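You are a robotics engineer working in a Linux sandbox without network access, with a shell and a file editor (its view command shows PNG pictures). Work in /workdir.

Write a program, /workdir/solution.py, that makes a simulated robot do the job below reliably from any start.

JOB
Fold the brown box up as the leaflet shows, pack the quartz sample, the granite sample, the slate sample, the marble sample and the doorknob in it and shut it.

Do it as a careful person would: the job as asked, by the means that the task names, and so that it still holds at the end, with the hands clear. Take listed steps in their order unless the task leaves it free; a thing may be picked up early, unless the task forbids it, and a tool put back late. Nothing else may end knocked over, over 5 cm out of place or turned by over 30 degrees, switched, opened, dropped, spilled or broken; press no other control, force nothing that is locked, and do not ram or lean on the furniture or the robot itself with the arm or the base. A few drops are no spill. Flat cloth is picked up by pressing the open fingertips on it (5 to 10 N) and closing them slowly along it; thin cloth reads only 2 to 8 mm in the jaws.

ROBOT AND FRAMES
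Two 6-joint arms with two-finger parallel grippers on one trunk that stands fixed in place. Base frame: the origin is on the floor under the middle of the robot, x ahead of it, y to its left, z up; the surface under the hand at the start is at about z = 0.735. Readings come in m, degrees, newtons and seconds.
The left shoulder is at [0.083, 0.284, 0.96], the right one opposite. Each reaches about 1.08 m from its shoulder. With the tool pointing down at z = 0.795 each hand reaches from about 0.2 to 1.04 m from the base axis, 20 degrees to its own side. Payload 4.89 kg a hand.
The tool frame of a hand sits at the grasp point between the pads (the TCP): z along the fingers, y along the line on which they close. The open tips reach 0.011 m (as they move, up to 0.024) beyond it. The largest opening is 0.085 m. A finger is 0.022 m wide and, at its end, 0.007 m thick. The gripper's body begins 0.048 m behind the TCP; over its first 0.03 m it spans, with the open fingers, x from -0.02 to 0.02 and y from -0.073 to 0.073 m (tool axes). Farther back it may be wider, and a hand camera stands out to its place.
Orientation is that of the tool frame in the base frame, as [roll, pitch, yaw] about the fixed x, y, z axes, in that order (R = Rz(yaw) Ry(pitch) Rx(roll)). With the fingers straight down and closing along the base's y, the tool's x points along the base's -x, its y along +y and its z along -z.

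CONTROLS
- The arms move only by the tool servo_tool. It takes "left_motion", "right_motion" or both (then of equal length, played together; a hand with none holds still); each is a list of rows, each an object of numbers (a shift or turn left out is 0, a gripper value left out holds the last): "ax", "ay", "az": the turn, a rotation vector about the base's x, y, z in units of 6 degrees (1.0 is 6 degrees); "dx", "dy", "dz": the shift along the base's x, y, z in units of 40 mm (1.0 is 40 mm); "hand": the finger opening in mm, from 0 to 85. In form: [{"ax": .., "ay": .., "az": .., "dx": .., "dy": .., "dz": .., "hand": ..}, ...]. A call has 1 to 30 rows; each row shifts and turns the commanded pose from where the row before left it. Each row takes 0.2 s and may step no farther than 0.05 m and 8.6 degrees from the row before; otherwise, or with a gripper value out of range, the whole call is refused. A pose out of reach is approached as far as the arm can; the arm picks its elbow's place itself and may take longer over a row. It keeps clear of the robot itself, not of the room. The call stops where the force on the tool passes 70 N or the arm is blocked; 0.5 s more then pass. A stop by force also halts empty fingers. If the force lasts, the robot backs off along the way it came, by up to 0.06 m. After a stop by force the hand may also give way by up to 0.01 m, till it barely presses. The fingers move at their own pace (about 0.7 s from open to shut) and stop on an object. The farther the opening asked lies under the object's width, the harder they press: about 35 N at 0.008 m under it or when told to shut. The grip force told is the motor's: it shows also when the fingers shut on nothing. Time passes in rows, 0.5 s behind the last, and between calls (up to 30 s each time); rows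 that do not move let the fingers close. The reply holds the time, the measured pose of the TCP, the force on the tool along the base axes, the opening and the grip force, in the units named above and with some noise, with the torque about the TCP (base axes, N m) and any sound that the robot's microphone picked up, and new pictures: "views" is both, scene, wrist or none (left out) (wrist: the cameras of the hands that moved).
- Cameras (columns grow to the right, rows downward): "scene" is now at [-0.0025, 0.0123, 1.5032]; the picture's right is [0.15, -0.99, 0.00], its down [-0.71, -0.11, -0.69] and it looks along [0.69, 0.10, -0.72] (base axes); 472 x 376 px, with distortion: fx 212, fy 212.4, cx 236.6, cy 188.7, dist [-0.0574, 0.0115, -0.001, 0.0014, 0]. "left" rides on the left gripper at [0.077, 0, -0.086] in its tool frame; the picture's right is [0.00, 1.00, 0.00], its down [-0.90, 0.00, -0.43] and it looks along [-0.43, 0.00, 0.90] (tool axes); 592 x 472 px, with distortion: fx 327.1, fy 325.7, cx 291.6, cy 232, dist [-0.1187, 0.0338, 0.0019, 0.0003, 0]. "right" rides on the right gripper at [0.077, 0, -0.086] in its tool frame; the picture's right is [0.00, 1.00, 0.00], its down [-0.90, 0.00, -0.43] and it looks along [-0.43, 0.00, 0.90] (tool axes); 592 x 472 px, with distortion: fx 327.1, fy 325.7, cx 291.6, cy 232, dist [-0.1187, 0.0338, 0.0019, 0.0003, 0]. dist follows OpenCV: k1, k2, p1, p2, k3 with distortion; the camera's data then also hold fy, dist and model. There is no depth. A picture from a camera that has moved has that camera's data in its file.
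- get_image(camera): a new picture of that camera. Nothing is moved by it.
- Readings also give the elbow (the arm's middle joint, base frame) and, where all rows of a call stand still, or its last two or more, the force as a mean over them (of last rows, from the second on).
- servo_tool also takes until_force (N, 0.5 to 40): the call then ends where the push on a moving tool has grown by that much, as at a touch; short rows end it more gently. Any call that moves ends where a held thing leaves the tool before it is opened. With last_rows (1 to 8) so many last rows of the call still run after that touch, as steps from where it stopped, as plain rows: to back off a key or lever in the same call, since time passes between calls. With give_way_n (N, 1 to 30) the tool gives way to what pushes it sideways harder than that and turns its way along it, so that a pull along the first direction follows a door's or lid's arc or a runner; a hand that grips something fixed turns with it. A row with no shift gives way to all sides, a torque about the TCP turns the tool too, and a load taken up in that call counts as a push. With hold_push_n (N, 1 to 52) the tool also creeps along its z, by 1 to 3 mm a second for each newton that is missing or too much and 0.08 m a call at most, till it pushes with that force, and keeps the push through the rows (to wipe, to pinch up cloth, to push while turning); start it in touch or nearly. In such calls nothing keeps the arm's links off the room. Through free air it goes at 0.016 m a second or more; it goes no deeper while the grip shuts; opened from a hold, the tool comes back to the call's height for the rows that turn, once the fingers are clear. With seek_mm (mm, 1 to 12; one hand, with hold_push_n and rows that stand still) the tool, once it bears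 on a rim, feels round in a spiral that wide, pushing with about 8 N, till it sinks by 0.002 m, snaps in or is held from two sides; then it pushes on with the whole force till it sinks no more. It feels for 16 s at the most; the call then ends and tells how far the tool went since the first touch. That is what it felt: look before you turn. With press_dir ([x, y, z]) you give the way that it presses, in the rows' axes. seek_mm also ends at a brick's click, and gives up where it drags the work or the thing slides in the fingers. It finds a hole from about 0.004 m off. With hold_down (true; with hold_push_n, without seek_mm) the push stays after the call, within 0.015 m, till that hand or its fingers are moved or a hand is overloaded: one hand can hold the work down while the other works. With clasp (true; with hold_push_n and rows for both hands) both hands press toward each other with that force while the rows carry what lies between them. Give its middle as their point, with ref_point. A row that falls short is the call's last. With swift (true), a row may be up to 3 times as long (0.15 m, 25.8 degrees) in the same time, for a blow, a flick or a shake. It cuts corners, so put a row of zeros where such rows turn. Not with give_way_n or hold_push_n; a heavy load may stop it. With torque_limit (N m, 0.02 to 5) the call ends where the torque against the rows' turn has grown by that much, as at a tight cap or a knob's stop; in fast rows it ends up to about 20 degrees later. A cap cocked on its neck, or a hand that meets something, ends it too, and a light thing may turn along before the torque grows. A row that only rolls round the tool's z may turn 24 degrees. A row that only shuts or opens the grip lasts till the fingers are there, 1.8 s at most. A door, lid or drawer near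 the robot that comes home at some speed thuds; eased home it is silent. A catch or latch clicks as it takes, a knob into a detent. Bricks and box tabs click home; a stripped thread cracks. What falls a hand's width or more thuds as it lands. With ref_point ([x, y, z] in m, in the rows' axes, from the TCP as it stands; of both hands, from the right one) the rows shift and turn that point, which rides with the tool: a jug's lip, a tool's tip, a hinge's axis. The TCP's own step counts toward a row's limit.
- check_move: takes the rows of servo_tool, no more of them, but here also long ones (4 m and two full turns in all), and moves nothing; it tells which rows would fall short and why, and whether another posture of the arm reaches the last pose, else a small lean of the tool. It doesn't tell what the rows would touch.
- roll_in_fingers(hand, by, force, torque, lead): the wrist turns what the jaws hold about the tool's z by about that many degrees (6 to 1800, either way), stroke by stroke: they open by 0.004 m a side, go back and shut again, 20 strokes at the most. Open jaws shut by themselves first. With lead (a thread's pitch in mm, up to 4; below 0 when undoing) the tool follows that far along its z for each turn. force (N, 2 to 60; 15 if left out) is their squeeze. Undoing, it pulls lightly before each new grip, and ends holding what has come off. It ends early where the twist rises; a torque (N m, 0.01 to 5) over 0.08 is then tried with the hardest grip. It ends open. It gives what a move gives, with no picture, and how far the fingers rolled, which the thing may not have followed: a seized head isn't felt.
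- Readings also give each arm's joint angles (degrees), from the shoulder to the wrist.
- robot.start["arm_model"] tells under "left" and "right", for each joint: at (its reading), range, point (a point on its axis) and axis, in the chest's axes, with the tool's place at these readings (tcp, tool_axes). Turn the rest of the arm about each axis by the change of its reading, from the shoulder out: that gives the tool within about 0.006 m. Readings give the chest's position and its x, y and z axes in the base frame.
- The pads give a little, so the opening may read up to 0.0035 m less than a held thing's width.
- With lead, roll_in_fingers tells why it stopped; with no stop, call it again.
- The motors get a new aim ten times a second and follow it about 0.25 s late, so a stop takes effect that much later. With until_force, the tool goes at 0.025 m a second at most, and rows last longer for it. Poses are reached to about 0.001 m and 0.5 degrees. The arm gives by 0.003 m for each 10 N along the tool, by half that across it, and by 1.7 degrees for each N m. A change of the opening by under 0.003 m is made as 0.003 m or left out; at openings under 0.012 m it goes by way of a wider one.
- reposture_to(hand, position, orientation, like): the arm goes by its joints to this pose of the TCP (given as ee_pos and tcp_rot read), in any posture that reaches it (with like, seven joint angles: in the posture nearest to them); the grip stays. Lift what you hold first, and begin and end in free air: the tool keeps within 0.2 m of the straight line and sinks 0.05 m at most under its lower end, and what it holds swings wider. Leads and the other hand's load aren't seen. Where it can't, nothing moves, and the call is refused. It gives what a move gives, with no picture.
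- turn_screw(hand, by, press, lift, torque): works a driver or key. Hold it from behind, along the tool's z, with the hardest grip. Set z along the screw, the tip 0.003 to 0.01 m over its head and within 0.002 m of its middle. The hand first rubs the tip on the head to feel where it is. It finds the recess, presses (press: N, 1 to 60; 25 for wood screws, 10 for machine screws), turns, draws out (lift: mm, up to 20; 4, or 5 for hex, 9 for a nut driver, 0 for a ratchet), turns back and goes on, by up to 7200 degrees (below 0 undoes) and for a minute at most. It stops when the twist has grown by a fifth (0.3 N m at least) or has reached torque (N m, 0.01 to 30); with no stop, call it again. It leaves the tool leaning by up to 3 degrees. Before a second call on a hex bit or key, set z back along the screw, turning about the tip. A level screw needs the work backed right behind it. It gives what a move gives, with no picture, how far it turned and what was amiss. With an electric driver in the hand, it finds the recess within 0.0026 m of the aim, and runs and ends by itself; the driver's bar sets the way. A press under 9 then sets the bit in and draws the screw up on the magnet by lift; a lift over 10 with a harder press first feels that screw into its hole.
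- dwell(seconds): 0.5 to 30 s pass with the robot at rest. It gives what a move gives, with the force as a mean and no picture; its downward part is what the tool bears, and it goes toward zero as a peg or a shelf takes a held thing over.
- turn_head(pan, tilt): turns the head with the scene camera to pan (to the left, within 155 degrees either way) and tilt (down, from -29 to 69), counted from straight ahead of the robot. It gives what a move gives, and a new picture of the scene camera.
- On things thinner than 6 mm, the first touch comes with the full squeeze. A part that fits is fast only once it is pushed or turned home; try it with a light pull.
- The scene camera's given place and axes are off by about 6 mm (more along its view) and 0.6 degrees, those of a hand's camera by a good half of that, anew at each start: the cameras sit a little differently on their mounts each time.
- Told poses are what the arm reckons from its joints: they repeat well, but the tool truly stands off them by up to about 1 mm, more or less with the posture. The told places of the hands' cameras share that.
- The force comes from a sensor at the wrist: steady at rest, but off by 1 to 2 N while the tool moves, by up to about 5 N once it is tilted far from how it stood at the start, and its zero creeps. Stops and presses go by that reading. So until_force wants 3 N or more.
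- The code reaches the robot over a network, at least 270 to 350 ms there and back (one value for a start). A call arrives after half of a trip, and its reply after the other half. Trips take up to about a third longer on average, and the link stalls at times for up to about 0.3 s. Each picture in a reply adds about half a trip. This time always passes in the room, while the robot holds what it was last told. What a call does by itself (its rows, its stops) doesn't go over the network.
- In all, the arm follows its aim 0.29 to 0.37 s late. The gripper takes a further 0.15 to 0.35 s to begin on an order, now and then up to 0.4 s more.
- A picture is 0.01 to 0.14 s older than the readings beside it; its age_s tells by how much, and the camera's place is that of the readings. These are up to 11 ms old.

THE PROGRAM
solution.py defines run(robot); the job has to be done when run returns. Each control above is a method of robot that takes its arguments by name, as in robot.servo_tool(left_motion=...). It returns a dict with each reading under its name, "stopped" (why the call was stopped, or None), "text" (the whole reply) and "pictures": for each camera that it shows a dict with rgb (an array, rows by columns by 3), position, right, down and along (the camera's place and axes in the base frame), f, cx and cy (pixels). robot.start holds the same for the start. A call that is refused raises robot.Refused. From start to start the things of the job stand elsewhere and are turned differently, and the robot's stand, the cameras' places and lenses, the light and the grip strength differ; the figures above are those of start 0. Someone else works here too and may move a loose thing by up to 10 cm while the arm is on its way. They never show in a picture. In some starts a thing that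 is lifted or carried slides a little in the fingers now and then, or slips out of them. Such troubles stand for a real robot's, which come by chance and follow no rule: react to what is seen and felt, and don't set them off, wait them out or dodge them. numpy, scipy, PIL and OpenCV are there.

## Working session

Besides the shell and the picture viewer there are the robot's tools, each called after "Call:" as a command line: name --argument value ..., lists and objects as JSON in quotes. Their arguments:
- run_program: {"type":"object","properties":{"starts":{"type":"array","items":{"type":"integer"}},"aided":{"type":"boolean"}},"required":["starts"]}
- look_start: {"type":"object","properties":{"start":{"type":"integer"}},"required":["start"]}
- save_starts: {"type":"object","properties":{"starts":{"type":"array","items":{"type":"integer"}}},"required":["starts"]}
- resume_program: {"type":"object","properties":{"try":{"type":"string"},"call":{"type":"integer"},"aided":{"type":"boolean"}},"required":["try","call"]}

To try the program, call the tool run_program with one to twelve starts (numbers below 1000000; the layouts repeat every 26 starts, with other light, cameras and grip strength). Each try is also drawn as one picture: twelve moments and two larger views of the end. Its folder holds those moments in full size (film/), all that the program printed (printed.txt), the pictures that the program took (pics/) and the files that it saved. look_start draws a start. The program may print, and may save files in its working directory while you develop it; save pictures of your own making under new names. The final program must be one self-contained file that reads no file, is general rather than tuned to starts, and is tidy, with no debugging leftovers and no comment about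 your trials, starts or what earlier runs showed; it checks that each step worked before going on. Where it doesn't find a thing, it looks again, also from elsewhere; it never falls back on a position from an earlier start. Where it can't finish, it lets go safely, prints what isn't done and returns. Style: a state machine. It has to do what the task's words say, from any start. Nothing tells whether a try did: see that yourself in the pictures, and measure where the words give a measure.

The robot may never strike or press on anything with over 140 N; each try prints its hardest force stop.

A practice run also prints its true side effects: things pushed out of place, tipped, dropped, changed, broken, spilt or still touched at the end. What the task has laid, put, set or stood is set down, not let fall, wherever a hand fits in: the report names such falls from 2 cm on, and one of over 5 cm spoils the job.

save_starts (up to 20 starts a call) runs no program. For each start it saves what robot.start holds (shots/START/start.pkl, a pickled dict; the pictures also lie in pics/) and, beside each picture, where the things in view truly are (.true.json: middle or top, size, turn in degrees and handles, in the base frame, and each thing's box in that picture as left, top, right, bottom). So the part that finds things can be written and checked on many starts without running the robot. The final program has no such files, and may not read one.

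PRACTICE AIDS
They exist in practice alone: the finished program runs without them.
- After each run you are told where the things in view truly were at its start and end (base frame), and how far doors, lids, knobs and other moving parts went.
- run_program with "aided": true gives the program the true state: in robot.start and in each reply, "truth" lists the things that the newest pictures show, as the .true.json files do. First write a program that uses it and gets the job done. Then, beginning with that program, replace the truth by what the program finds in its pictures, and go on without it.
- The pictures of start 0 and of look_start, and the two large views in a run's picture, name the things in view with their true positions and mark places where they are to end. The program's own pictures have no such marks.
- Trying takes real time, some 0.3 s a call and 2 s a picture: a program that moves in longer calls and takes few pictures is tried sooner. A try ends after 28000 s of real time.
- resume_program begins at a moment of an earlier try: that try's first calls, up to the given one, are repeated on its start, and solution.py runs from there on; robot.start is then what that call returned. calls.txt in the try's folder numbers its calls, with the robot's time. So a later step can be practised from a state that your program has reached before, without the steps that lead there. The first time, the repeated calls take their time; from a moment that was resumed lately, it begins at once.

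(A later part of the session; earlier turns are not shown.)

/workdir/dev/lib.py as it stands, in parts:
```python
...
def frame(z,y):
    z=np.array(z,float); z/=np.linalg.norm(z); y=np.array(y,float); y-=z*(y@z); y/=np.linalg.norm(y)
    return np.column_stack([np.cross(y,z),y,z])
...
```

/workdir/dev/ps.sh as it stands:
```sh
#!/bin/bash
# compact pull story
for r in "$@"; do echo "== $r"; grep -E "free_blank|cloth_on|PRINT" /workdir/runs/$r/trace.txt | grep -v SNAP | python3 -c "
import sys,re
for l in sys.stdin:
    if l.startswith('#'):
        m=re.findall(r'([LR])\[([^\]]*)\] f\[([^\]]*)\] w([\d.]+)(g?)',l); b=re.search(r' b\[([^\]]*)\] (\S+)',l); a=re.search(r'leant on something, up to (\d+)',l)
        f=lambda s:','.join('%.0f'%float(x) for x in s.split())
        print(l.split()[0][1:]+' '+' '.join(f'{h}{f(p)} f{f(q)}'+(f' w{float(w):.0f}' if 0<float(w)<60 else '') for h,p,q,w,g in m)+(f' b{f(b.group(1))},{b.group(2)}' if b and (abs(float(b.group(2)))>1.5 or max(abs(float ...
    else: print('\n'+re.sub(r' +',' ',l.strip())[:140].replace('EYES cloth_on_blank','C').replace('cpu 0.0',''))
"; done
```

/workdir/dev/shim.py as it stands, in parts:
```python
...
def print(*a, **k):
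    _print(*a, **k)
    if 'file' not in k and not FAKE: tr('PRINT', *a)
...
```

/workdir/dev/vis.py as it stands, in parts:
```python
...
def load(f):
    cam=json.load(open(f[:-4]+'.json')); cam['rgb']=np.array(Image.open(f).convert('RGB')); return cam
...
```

```bash
cd /workdir; cat dev/cl.py; ls runs/047_start36/ runs/047_start36/film | head -30; dev/ps.sh 047_start48 047_start74 | sed -e 's/L[0-9,-]*,\(13[01]\|6[01]\|5[0-9]\|1[01][0-9]\) f[0-9,-]*[^;]*; //g; s/ w[0-9]*//g' | cut -c1-620 | head -14
```

```text
import sys; sys.path.insert(0,'/workdir/dev')
from rect import *
ims=[]
for run in sys.argv[1:]:
    for r in [r for r in records(run) if r['kind']=='cloth_on_blank'][:12]:
        e=S.Eyes(); e.mounts=r['pre']['mounts']; v=mkview(r['views'][0],e); e.frame=S.Frame(*r['frame']); sn=e.cloth_on_blank(v)
        k=1.1; U,V=np.meshgrid(np.arange(40,230,1/k),np.arange(350,30,-1/k))
        P=v.project(e.frame.to_base(np.c_[U.ravel(),V.ravel(),np.full(U.size,3)])).reshape(*U.shape,2).astype(np.float32)
        im=cv2.remap((255*(v.rgb/255.)**.8).astype(np.uint8),P[...,0],P[...,1],cv2.INTER_CUBIC); px=lambda a,b:(int((a-40)*k),int((350-b)*k))
        for p in S.PANELS.values(): cv2.polylines(im,[np.array([px(*q) for q in p.outline])],True,(255,255,255),1)
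        for s in sn:
            cv2.circle(im,px(*s.tip[:2]),3,(255,0,0),-1); cv2.putText(im,f'{s.depth:.0f}',px(42,s.tip[1]),0,.45,(0,0,0),1)
            for d in (-31,31): cv2.line(im,px(s.handle[0]-11-.17*d,s.handle[1]+d),px(s.handle[0]+11-.17*d,s.handle[1]+d),(0,255,0),2)
        ims.append(label(im,f"{run[9:]}:{r['n']}"))
montage(ims,7)
runs/047_start36/:
calls.txt
film
film.png
log.pkl
pics
printed.txt
solution.py
trace.txt

runs/047_start36/film:
00_0s.png
01_21s.png
02_39s.png
03_57s.png
04_77s.png
05_96s.png
06_110s.png
07_133s.png
08_159s.png
09_189s.png
10_210s.png
11_246s.png
== 047_start48

C ['1 d44 [ 71.3 196.7] [107.3 213. ]', '-1 d36 [91.2 97.8] [127.2 93. ]'] [[1.016, 0.354, 0.768]] 
7 8 R-25,-8,10 f-1,-1,4; 9 R-24,-7,9 f-9,-10,44; 10 11 L108,213,10 f-1,-0,2; 12 L108,213,8 f-2,-2,8; 13 L109,211,9 f-3,-7,8; 14 L103,223,12 f-3,-9,-0; 15 L98,234,14 f-3,-12,-1; 16 L98,249,13 f-3,-13,-0; 17 L99,265,14 f-4,-12,-1; 18 L100,280,14 f-4,-12,-0; 19 L100,295,14 f-6,-12,-0; 20 L100,303,14 f-6,-14,-0; 21 L103,317,16 f-0,-2,0; 22 L104,331,16 f0,-4,0; 23 L105,344,16 f0,-8,0; 24 L105,349,16 f-0,-9,-0; 25 L112,364,16 f-0,-10,-0 b-0,6,3.9; 26 L118,376,16 f-1,-11,-0 b-1,10,7.0; 27 L124,390,15 f-2,-10,-0 b-2,18,11.6; 28 L126,394,15 f-2,-12,0 b-2,18,11.8; 29 L107,227,19 f-1,0,0 b-2,18,11.7; 30 L106,228,24 f-0,0,0 
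C ['1 d-2 [115. 178.4] [151. 199.]', '-1 d28 [99.2 96. ] [135.2 85. ]'] [[0.999, 0.394, 0.76]] 
36 37 R-25,-8,10 f-1,-0,3; 38 R-25,-8,9 f-10,-6,45; 39 40 L136,85,18 f-1,-0,4; 41 L136,86,16 f-1,0,7; 42 L138,82,16 f0,-5,8; 43 L148,88,17 f-9,-4,5; 44 L162,94,18 f-11,-4,3; 45 L174,99,19 f-13,-6,3; 46 L182,102,20 f-11,-6,2; 47 L196,108,20 f-11,-5,2; 48 L209,113,22 f-14,-7,2; 49 L217,117,22 f-12,-6,2; 50 L227,122,23 f-9,-4,0; 51 L173,99,19 f1,0,3; 52 L171,99,23 f-0,-0,1; 53 
C ['-1 d4 [124.5 86.2] [160.5 61. ]'] [] 
58 L11,205,8 f-0,-0,1 R11,-104,8 f-1,-1,3; 59 L-22,205,4 f3,-0,10 R-22,-105,7 f5,-1,9 b-34,-1,0.7; 60 L4,205,75 f-1,0,0; 61 R4,-105,74 f-0,-0,-0 b-6,-1,0.8; 
C ['-1 d4 [125.2 76.4] [161.2 73. ]'] [] 
65 L161,72,129 f-1,-0,1; 66 R-24,-7,10 f-1,-0,3; 67 R-24,-7,9 f-8,-5,45; 68 69 L161,73,8 f-1,0,3; 70 L161,73,7 f-2,1,8; 71 L163,73,7 f-2,0,6; 72 L177,78,10 f-2,-0,1; 73 L190,83,13 f-1,-1,1; 74 L204,88,16 f-2,-0,1; 75 L218,94,19 f-1,-1,0; 76 L175,83,22 f-1,0,1; 77 L174,84,25 f-0,0,0; 78 
C ['-1 d4 [124.8 76.5] [160.8 83. ]'] [] 
83 84 R-24,-8,10 f-1,-1,2; 85 R-25,-8,9 f-10,-6,43 b-3,-2,1.6; 86 87 L161,83,6 f-1,-0,4 b-2,-2,1.6; 88 L161,83,5 f-1,0,8 b-2,-2,1.6; 89 L163,84,6 f-2,0,9 b-2,-1,1.6; 90 L174,86,6 f-7,-3,2 b-2,-1,1.6; 91 L186,90,8 f-12,-5,0; 92 L200,96,12 f-11,-5,-1; 93 L211,99,12 f-20,-9,-2; 94 L217,100,11 f-1,-1,1 b24,8,-0.0; 
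PRINT Troublehile trying to free_blank: stopped in row 3 (right hand): the force on the tool passed its limit at 74 N (the readings are fr
95 
```

```bash
cd /workdir; python3 dev/cl.py 047_start36 047_start48 047_start50 >/dev/null; python3 -c "
from PIL import Image; print(Image.open('dev/t.png').size)"
```

```text
(1463, 1056)
```

View /workdir/dev/t.png

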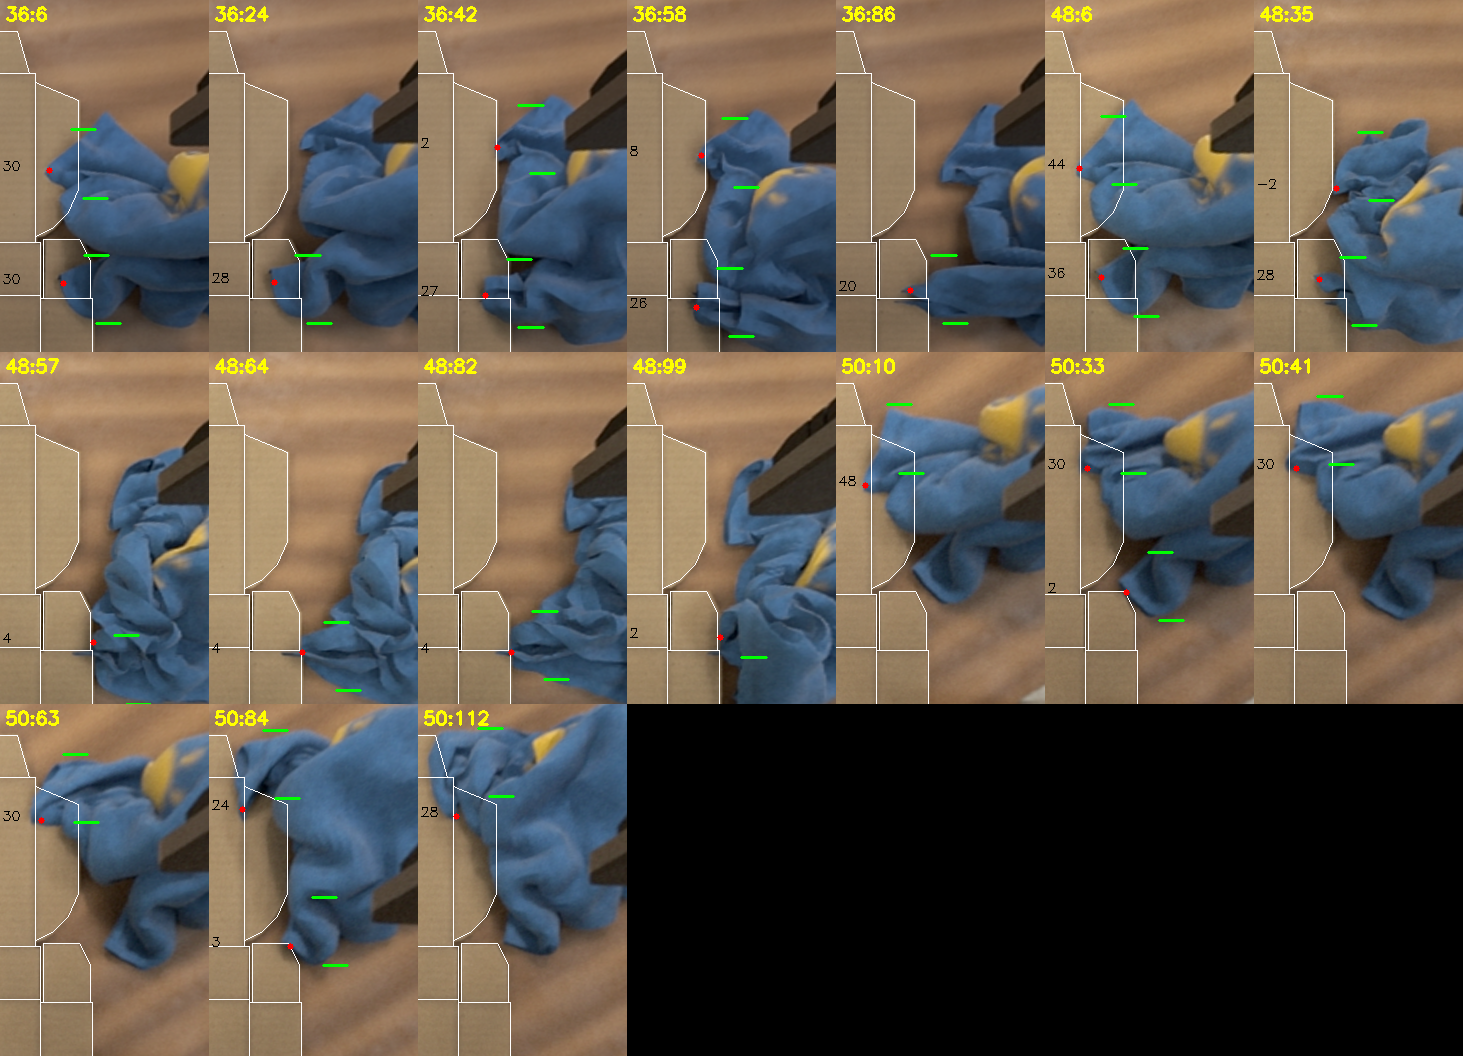

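```bash
cd /workdir; cat > /tmp/m.py <<'E'
import mujoco, numpy as np
print(mujoco.__version__)
np.set_printoptions(suppress=True,precision=2)
for geom in ('<geom type="box" size=".05 .05 .0015"/>','<geom type="mesh" mesh="m"/>'):
  for pts in ('0.0 0 -.004  .02 .01 .004  .02 -.01 .004','0.04 0.04 -.004  .06 .05 .004  .05 .06 .004'):
    v=' '.join(f'{x} {y} {z}' for x in (-.05,.05) for y in (-.05,.05) for z in (-.0015,.0015))
    m=mujoco.MjModel.from_xml_string(f'''<mujoco><asset><mesh name="m" vertex="{v}"/></asset><worldbody>{geom}
    <flexcomp name="f" type="direct" dim="2" radius=".001" point="{pts}" element="0 1 2" mass=".001"><edge equality="true"/></flexcomp></worldbody></mujoco>''')
    d=mujoco.MjData(m); mujoco.mj_forward(m,d)
    print(geom[:18],[(c.pos*1000,c.frame[:3],round(c.dist*1000,2)) for c in d.contact])
E
python3 /tmp/m.py; python3 - <<'E'
import json,glob
for k in (10,22,24):
    for f in glob.glob(f'/workdir/shots/{k}/pics/*scene*.true.json'):
        j=json.load(open(f)); j=j if isinstance(j,list) else j.get('things',j)
        for t in j:
            if 'shirt' in str(t): print(k,json.dumps(t)[:600])
E
```

```text
3.10.0
<geom type="box" s []
<geom type="box" s [(array([49.89, 49.89,  1.89]), array([ 0.25,  0.25, -0.94]), -0.84)]
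<geom type="mesh"  [(array([ 0.  , -0.  , -1.75]), array([0., 0., 1.]), -6.5)]
<geom type="mesh"  [(array([49.54, 49.54,  0.21]), array([ 0.25,  0.25, -0.94]), -3.65)]
```

```bash
cd /workdir; ls; ls dev; wc -l dev/src/*.py; ps aux | grep -v grep | grep -E "mem.log|sleep|while"
```

```text
dev
pics
runs
shots
solution.py
start0
build.py
c1.py
c2.py
c3.py
cl.py
clear.py
colours.py
e1.py
ed.py
edges.json
etest.py
fake.py
fake_sol.py
geo.py
kin.py
lib.py
lib0.py
lib_exp_final.py
logs.py
m_left0.png
m_left1.png
m_left2.png
m_right0.png
m_right1.png
m_right2.png
m_scene0.png
m_scene1.png
m_scene2.png
mem.py
mk.sh
mounts_030_start12.pkl
mounts_030_start18.pkl
mounts_030_start21.pkl
mounts_030_start3.pkl
pics.py
pk.sh
ps.sh
q.py
q2.py
rect.py
replay.py
shim.py
src
src_037
src_041
src_045
sum.sh
summ.py
t.png
t2.png
t2.py
t22.png
t24.png
t3.py
t4.py
t5.py
tr.sh
ttest.py
vis.py
vtest.py
x1.py
x2.py
x3.py
x4.py
  142 dev/src/a_base.py
  211 dev/src/b_hands.py
  544 dev/src/c_vision.py
  289 dev/src/d_moves.py
  607 dev/src/e_job.py
 1793 total
agent    15557  0.0  0.0   7696  3460 ?        S    00:52   0:00 sleep 5
```

```bash
cd /workdir; cat dev/src/a_base.py dev/src/b_hands.py
```

```text
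"""Fold the flat brown box, pack the four samples and the doorknob in it and shut it.

Lengths are in millimetres and angles in degrees. Most poses are given in the box frame: its origin is on the
table under the middle of the box's base, u points away from the robot, v toward the lid and z up.

Card springs back, so every crease is bent well past its right angle while the other hand holds the work down.
After each step a hand camera measures where the box is and how its panels stand.
"""
from collections import Counter, namedtuple
from contextlib import contextmanager
from itertools import product
import re
import weakref

import cv2
import numpy as np
from scipy import ndimage, optimize
from scipy.spatial import KDTree
from scipy.spatial.transform import Rotation

X, Y, Z = np.eye(3)
HANDS = ('left', 'right')
TABLE_Z = 735.0


class Setback(Exception):
    """A step could not be carried out."""


def sin(angle):
    return np.sin(np.radians(angle))


def cos(angle):
    return np.cos(np.radians(angle))


def vec(*parts):
    return np.array(parts, float)


def turned(axis, angle):
    return Rotation.from_rotvec(np.asarray(axis) * np.radians(angle)).as_matrix()


def wrapped(angle, period=360):
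    return (angle + period / 2) % period - period / 2


# ------------------------------------------------------------------ the box

CARD = 3.0
WALL_TOP = 51.0
Panel = namedtuple('Panel', 'parent hinge out outline')


def both_halves(half):
    return half + [(-u, v) for u, v in reversed(half)]


def cut_pattern():
    """Each panel's parent, a point of its crease, the way it extends from there and its outline, all laid flat."""
    panels = {
        'base': Panel(None, (0, 0), (0, 1), both_halves([(76.5, -81.6), (76.5, 81.6)])),
        'front wall': Panel('base', (0, -81.6), (0, -1), both_halves([(76.5, -81.6), (76.5, -129.8)])),
        'wall top': Panel('front wall', (0, -129.8), (0, -1), both_halves([(73.5, -129.8), (73.5, -136.6)])),
        'inner wall': Panel('wall top', (0, -136.6), (0, -1), both_halves(
            [(73.5, -136.6), (70.5, -183), (58, -183), (58, -185.7), (25, -185.7), (25, -183)])),
        'back wall': Panel('base', (0, 81.6), (0, 1), both_halves([(76.5, 81.6), (76.5, 129.7)])),
        'lid': Panel('back wall', (0, 129.7), (0, 1), both_halves([(72, 129.7), (72, 282.8)])),
        'flap': Panel('lid', (0, 282.8), (0, 1), both_halves([(66.5, 282.8), (55.5, 321.5)])),
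    }
    for name, s in (('near', -1), ('far', 1)):
        side = f'{name} side'
        for panel, parent, (u, v), (du, dv), outline in (
                (side, 'base', (76.5, 0), (1, 0), [(76.5, -78.3), (124.5, -78.3), (124.5, 78.3), (76.5, 78.3)]),
                (f'{name} front ear', side, (76.5, -78.3), (0, -1),
                 [(79.5, -78.3), (79.5, -138.5), (112, -138.5), (122.5, -119), (122.5, -78.3)]),
                (f'{name} back ear', side, (76.5, 78.3), (0, 1),
                 [(79.5, 78.3), (79.5, 132.5), (112, 132.5), (122.5, 113), (122.5, 78.3)]),
                (f'{name} wing', 'lid', (72, 235), (1, 0),
                 [(72, 135), (88, 142), (102, 157), (111.5, 178), (111.5, 259), (72, 275)])):
            panels[panel] = Panel(parent, (s * u, v), (s * du, dv), [(s * a, b) for a, b in outline])
    return panels


PANELS = cut_pattern()


def reach_of(name):
    """How far a panel extends from its crease."""
    panel = PANELS[name]
    return max(np.subtract(corner, panel.hinge) @ panel.out for corner in panel.outline)


class Crease(namedtuple('Crease', 'point out up')):
    """A point of a crease, and the panel's direction and inner normal before it is bent."""

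    def direction(self, angle):
        return self.out * cos(angle) + self.up * sin(angle)

    def normal(self, angle):
        return self.up * cos(angle) - self.out * sin(angle)

    def back(self, angle, radius):
        """The point on the panel's outer face at this distance from the crease."""
        return self.point + radius * self.direction(angle) - CARD / 2 * self.normal(angle)

    def moved(self, shift):
        return self._replace(point=self.point + shift)


def placing(name, angles):
    """The turn and shift that take a panel from the flat pattern to where it stands, in the box frame."""
    panel = PANELS[name]
    if panel.parent is None:
        return np.eye(3), np.zeros(3)
    turn, shift = placing(panel.parent, angles)
    bend = turned(np.cross(vec(*panel.out, 0), Z), angles.get(name, 0))
    hinge = vec(*panel.hinge, CARD / 2)
    return turn @ bend, shift + turn @ (hinge - bend @ hinge)


def crease_of(name, angles=None):
    panel = PANELS[name]
    turn, shift = placing(panel.parent, angles or {})
    return Crease(turn @ vec(*panel.hinge, CARD / 2) + shift, turn @ vec(*panel.out, 0), turn @ Z)


class Frame(namedtuple('Frame', 'x y yaw')):
    """A frame that lies on the table."""

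    @property
    def axes(self):
        return turned(Z, self.yaw)

    def to_base(self, points):
        return np.asarray(points) @ self.axes.T + vec(self.x, self.y, TABLE_Z)

    def from_base(self, points):
        return (np.asarray(points) - vec(self.x, self.y, TABLE_Z)) @ self.axes


# ------------------------------------------------------------------ the hands

Pose = namedtuple('Pose', 'tip axes opening', defaults=[0])
DOWN = turned(Y, 180)
STILL = {'dx': 0.0}
FINGER_HALF_WIDTH = 11.0
FINGER_HALF_THICKNESS = 7.0
GIVE = 0.45                 # how far the arm yields to a push, per newton
DRAG_LAG = 4.5              # how far a dragging hand moves before the card follows
SHUT_FINGERS = np.array([(x, side * np.interp(depth, [0, 25, 60], [6.5, 7.5, 28]), -depth)
                         for x in (-FINGER_HALF_WIDTH, FINGER_HALF_WIDTH) for side in (-1, 1) for depth in range(50)])


def leaning(right=0, back=0, yaw=0):
    """Fingers down, the wrist leaning to the right (-v) and back toward the robot (-u); yaw turns all of it."""
    return turned(Z, yaw) @ turned(Y, -back) @ turned(X, right) @ DOWN


def finger_reach(opening):
    """How far the fingertips reach beyond the TCP: they swing on an arc."""
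    return np.sqrt(57.5 ** 2 - (min(opening, 85) / 2 - 5.5) ** 2) - 33


def finger_at(point, axes, opening, side):
    """The pose that puts the tip of one finger (on side +-1 of the tool's y) at this point."""
    return Pose(point - side * opening / 2 * axes[:, 1], axes, opening)


def finger_hull(pose):
    """Points in and on both fingers, which thicken toward the gripper's body."""
    depths = np.arange(0, 62, 3)
    points = [(x, side * (pose.opening / 2 + share * thickness), -depth)
              for depth, thickness in zip(depths, np.interp(depths, (8, 12, 34, 41), (6.5, 11.5, 11.5, 31)))
              for x, side, share in product((-FINGER_HALF_WIDTH, 0, FINGER_HALF_WIDTH), (-1, 1), (0, 0.33, 0.67, 1))]
    return pose.tip + points @ pose.axes.T


def shifted(pose, u=0, v=0, z=0):
    return pose._replace(tip=pose.tip + vec(u, v, z))


def at_height(pose, z):
    return pose._replace(tip=vec(*pose.tip[:2], z))


class Hands:
    """Moves the fingertips along paths that are given in a frame on the table."""

    def __init__(self, robot):
        self.robot, self.reply, self.frame = robot, robot.start, Frame(0, 0, 0)
        self.aim, self.told_opening, self.clicks = {}, {}, 0
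        for hand in HANDS:
            self.aim[hand] = self.tcp(hand)
            self.told_opening[hand] = min(round(self.opening(hand)), 85)

    def call(self, control, **arguments):
        self.reply = getattr(self.robot, control)(**arguments)
        self.clicks += sum(line.count('click') for line in self.reply['text'].splitlines() if line.startswith('heard'))
        return self.reply

    def tcp(self, hand):
        axes = Rotation.from_euler('xyz', self.reply[hand + '_tcp_rot'], degrees=True).as_matrix()
        return 1000 * np.array(self.reply[hand + '_ee_pos']), axes

    def opening(self, hand):
        return 1000 * self.reply[hand + '_opening']

    def grips(self, hand):
        return self.reply[hand + '_gripper_force'] > 10 and self.opening(hand) > 4

    def force(self, hand):
        return np.array(self.reply[hand + '_ft_force']) @ self.frame.axes

    def pose(self, hand):
        """Where the hand is, with the opening that it was last told."""
        position, axes = self.tcp(hand)
        opening = self.told_opening[hand]
        tip = self.frame.from_base(position + finger_reach(opening) * axes[:, 2])
        return Pose(tip, self.frame.axes.T @ axes, opening)

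    def target(self, pose):
        axes = self.frame.axes @ pose.axes
        return self.frame.to_base(pose.tip) - finger_reach(pose.opening) * axes[:, 2], axes

    def rows(self, paths, step, turn):
        """Rows that take the hands through their paths in step, and the row at which each waypoint is reached."""
        legs = {}
        for hand, path in paths.items():
            stops = [self.aim[hand]] + [self.target(pose) for pose in path]
            legs[hand] = [(b[0] - a[0], Rotation.from_matrix(b[1] @ a[1].T).as_rotvec(degrees=True))
                          for a, b in zip(stops, stops[1:])]
        counts = np.max([[max(1, np.linalg.norm(shift) / step, np.linalg.norm(spin) / turn) for shift, spin in leg]
                         for leg in legs.values()], axis=0)
        counts = np.ceil(counts).astype(int)
        rows = {hand: [] for hand in paths}
        for hand, path in paths.items():
            opening = self.told_opening[hand]
            for pose, (shift, spin), count in zip(path, legs[hand], counts):
                row = dict(zip(('dx', 'dy', 'dz', 'ax', 'ay', 'az'), (np.r_[shift / 40, spin / 6] / count).tolist()))
                first = row if pose.opening == opening else dict(row, hand=float(pose.opening))
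                rows[hand] += [first] + [row] * (count - 1)
                opening = pose.opening
        return rows, np.cumsum(counts)

    def play(self, rows, options):
        """Returns None if all rows ran as asked, else the number of the row in which they stopped, and why."""
        total = len(next(iter(rows.values())))
        for first in range(0, total, 30):
            motions = {hand + '_motion': part[first:first + 30] for hand, part in rows.items()}
            reply = self.call('servo_tool', **motions, **options)
            if reply['stopped']:
                row = re.search(r'row (\d+)', reply['stopped'])
                return first + (int(row.group(1)) if row else 1), reply['stopped']
            if 'out of reach' in reply['text']:
                return first + 30, 'out of reach'
        return None

    def move(self, step=45, turn=8, rest=0, carrying=False, touch=None, **paths):
        """Runs through the hands' waypoints; returns False if a touch or the loss of the load ended it early."""
        for _ in range(4):
            rows, ends = self.rows(paths, step, turn)
            stop = self.play({hand: part + [STILL] * rest for hand, part in rows.items()},
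                             {'until_force': touch} if touch else {})
            if stop is None:
                for hand, path in paths.items():
                    self.aim[hand], self.told_opening[hand] = self.target(path[-1]), path[-1].opening
                return True
            row, reason = stop
            leg = min(np.searchsorted(ends, row), len(ends) - 1)
            for hand, path in paths.items():
                self.aim[hand], self.told_opening[hand] = self.tcp(hand), path[leg].opening
            if 'held thing' in reason:
                if carrying and not all(map(self.grips, paths)):
                    return False
            elif reason != 'out of reach':
                if touch and 'limit' not in reason:
                    return False
                break
            paths = {hand: path[leg:] for hand, path in paths.items()}
        raise Setback(reason)

    def go(self, hand, *path, **how):
        return self.move(**{hand: path}, **how)

    def settle(self, hand, *path, **how):
        """A move that ends at rest in free air, where the aim can be set right after a press."""
        self.go(hand, *path, rest=1, **how)
        if np.linalg.norm(self.aim[hand][0] - self.tcp(hand)[0]) > 1.5:
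            self.aim[hand] = self.tcp(hand)

    def rise(self, hand, height):
        pose = self.pose(hand)
        self.settle(hand, at_height(pose, max(pose.tip[2], height)))

    def grip(self, hand, opening):
        self.call('servo_tool', **{hand + '_motion': [{'hand': float(opening)}]})
        self.told_opening[hand] = opening
        return self.opening(hand)

    def wait(self, seconds):
        if seconds:
            self.call('dwell', seconds=seconds)

    def hold_down(self, hand, newtons=35):
        """Presses down from just above the card and keeps pressing until this hand moves again."""
        self.call('servo_tool', **{hand + '_motion': [STILL] * 6},
                  hold_push_n=newtons, hold_down=True, press_dir=[0, 0, -1])
        self.bear(hand)
        if self.force(hand)[2] < 0.7 * newtons - 2:
            raise Setback(f'the {hand} hand does not bear on anything')

    def gather(self, hand, newtons=8):
        """Presses the open fingertips on cloth and closes them slowly along it."""
        self.hold_down(hand, newtons)
        openings = [*np.arange(self.told_opening[hand] - 6, 12, -6), 0, 0, 0, 0]
        self.call('servo_tool', **{hand + '_motion': [{'hand': float(opening)} for opening in openings]},
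                  hold_push_n=newtons, press_dir=[0, 0, -1])
        self.told_opening[hand] = 0
        self.bear(hand)

    def drag(self, goal, newtons=10, **presses):
        """Presses the fingertips on the card below them and slides it along until the frame lies at the goal."""
        start, change = np.array(self.frame), np.subtract(goal, self.frame)
        count = int(np.clip(max(np.hypot(*change[:2]) / 7, abs(change[2]) / 1.5), 3, 21))
        stops = [Frame(*(start + share * change)) for share in np.linspace(0, 1, count + 1)[1:]]
        paths = {hand: [pose._replace(tip=self.frame.from_base(stop.to_base(pose.tip)),
                                      axes=self.frame.axes.T @ stop.axes @ pose.axes) for stop in stops]
                 for hand, pose in presses.items()}
        for hand, path in paths.items():
            travel = path[-1].tip - presses[hand].tip
            path.append(shifted(path[-1], *travel * (0.07 + DRAG_LAG / (np.linalg.norm(travel) + 0.5))))
        rows, _ = self.rows(paths, 45, 8)
        self.call('servo_tool', **{hand + '_motion': [STILL] * 6 + rows[hand] + [STILL] * 2 for hand in rows},
                  hold_push_n=newtons, press_dir=[0, 0, -1])
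        self.frame = goal
        for hand in presses:
            self.bear(hand)

    def bear(self, hand):
        """Takes note that a press has left the arm's aim below the place where its hand is."""
        position, axes = self.tcp(hand)
        self.aim[hand] = position - GIVE * self.force(hand)[2] * Z, axes

    def picture(self, hand):
        """A picture from the hand's camera; with a grainy camera, the mean of several."""
        picture = self.robot.get_image(camera=hand)['pictures'][hand]
        rgb = picture['rgb'].astype(np.float32)
        grain = np.median(np.abs(rgb - cv2.GaussianBlur(rgb, (0, 0), 1.5))[:250]) / rgb[:250].mean()
        more = [self.robot.get_image(camera=hand)['pictures'][hand]['rgb'] for _ in range(min(3, int(8000 * grain ** 2)))]
        return dict(picture, rgb=np.mean([rgb] + more, axis=0, dtype=np.float32))
```

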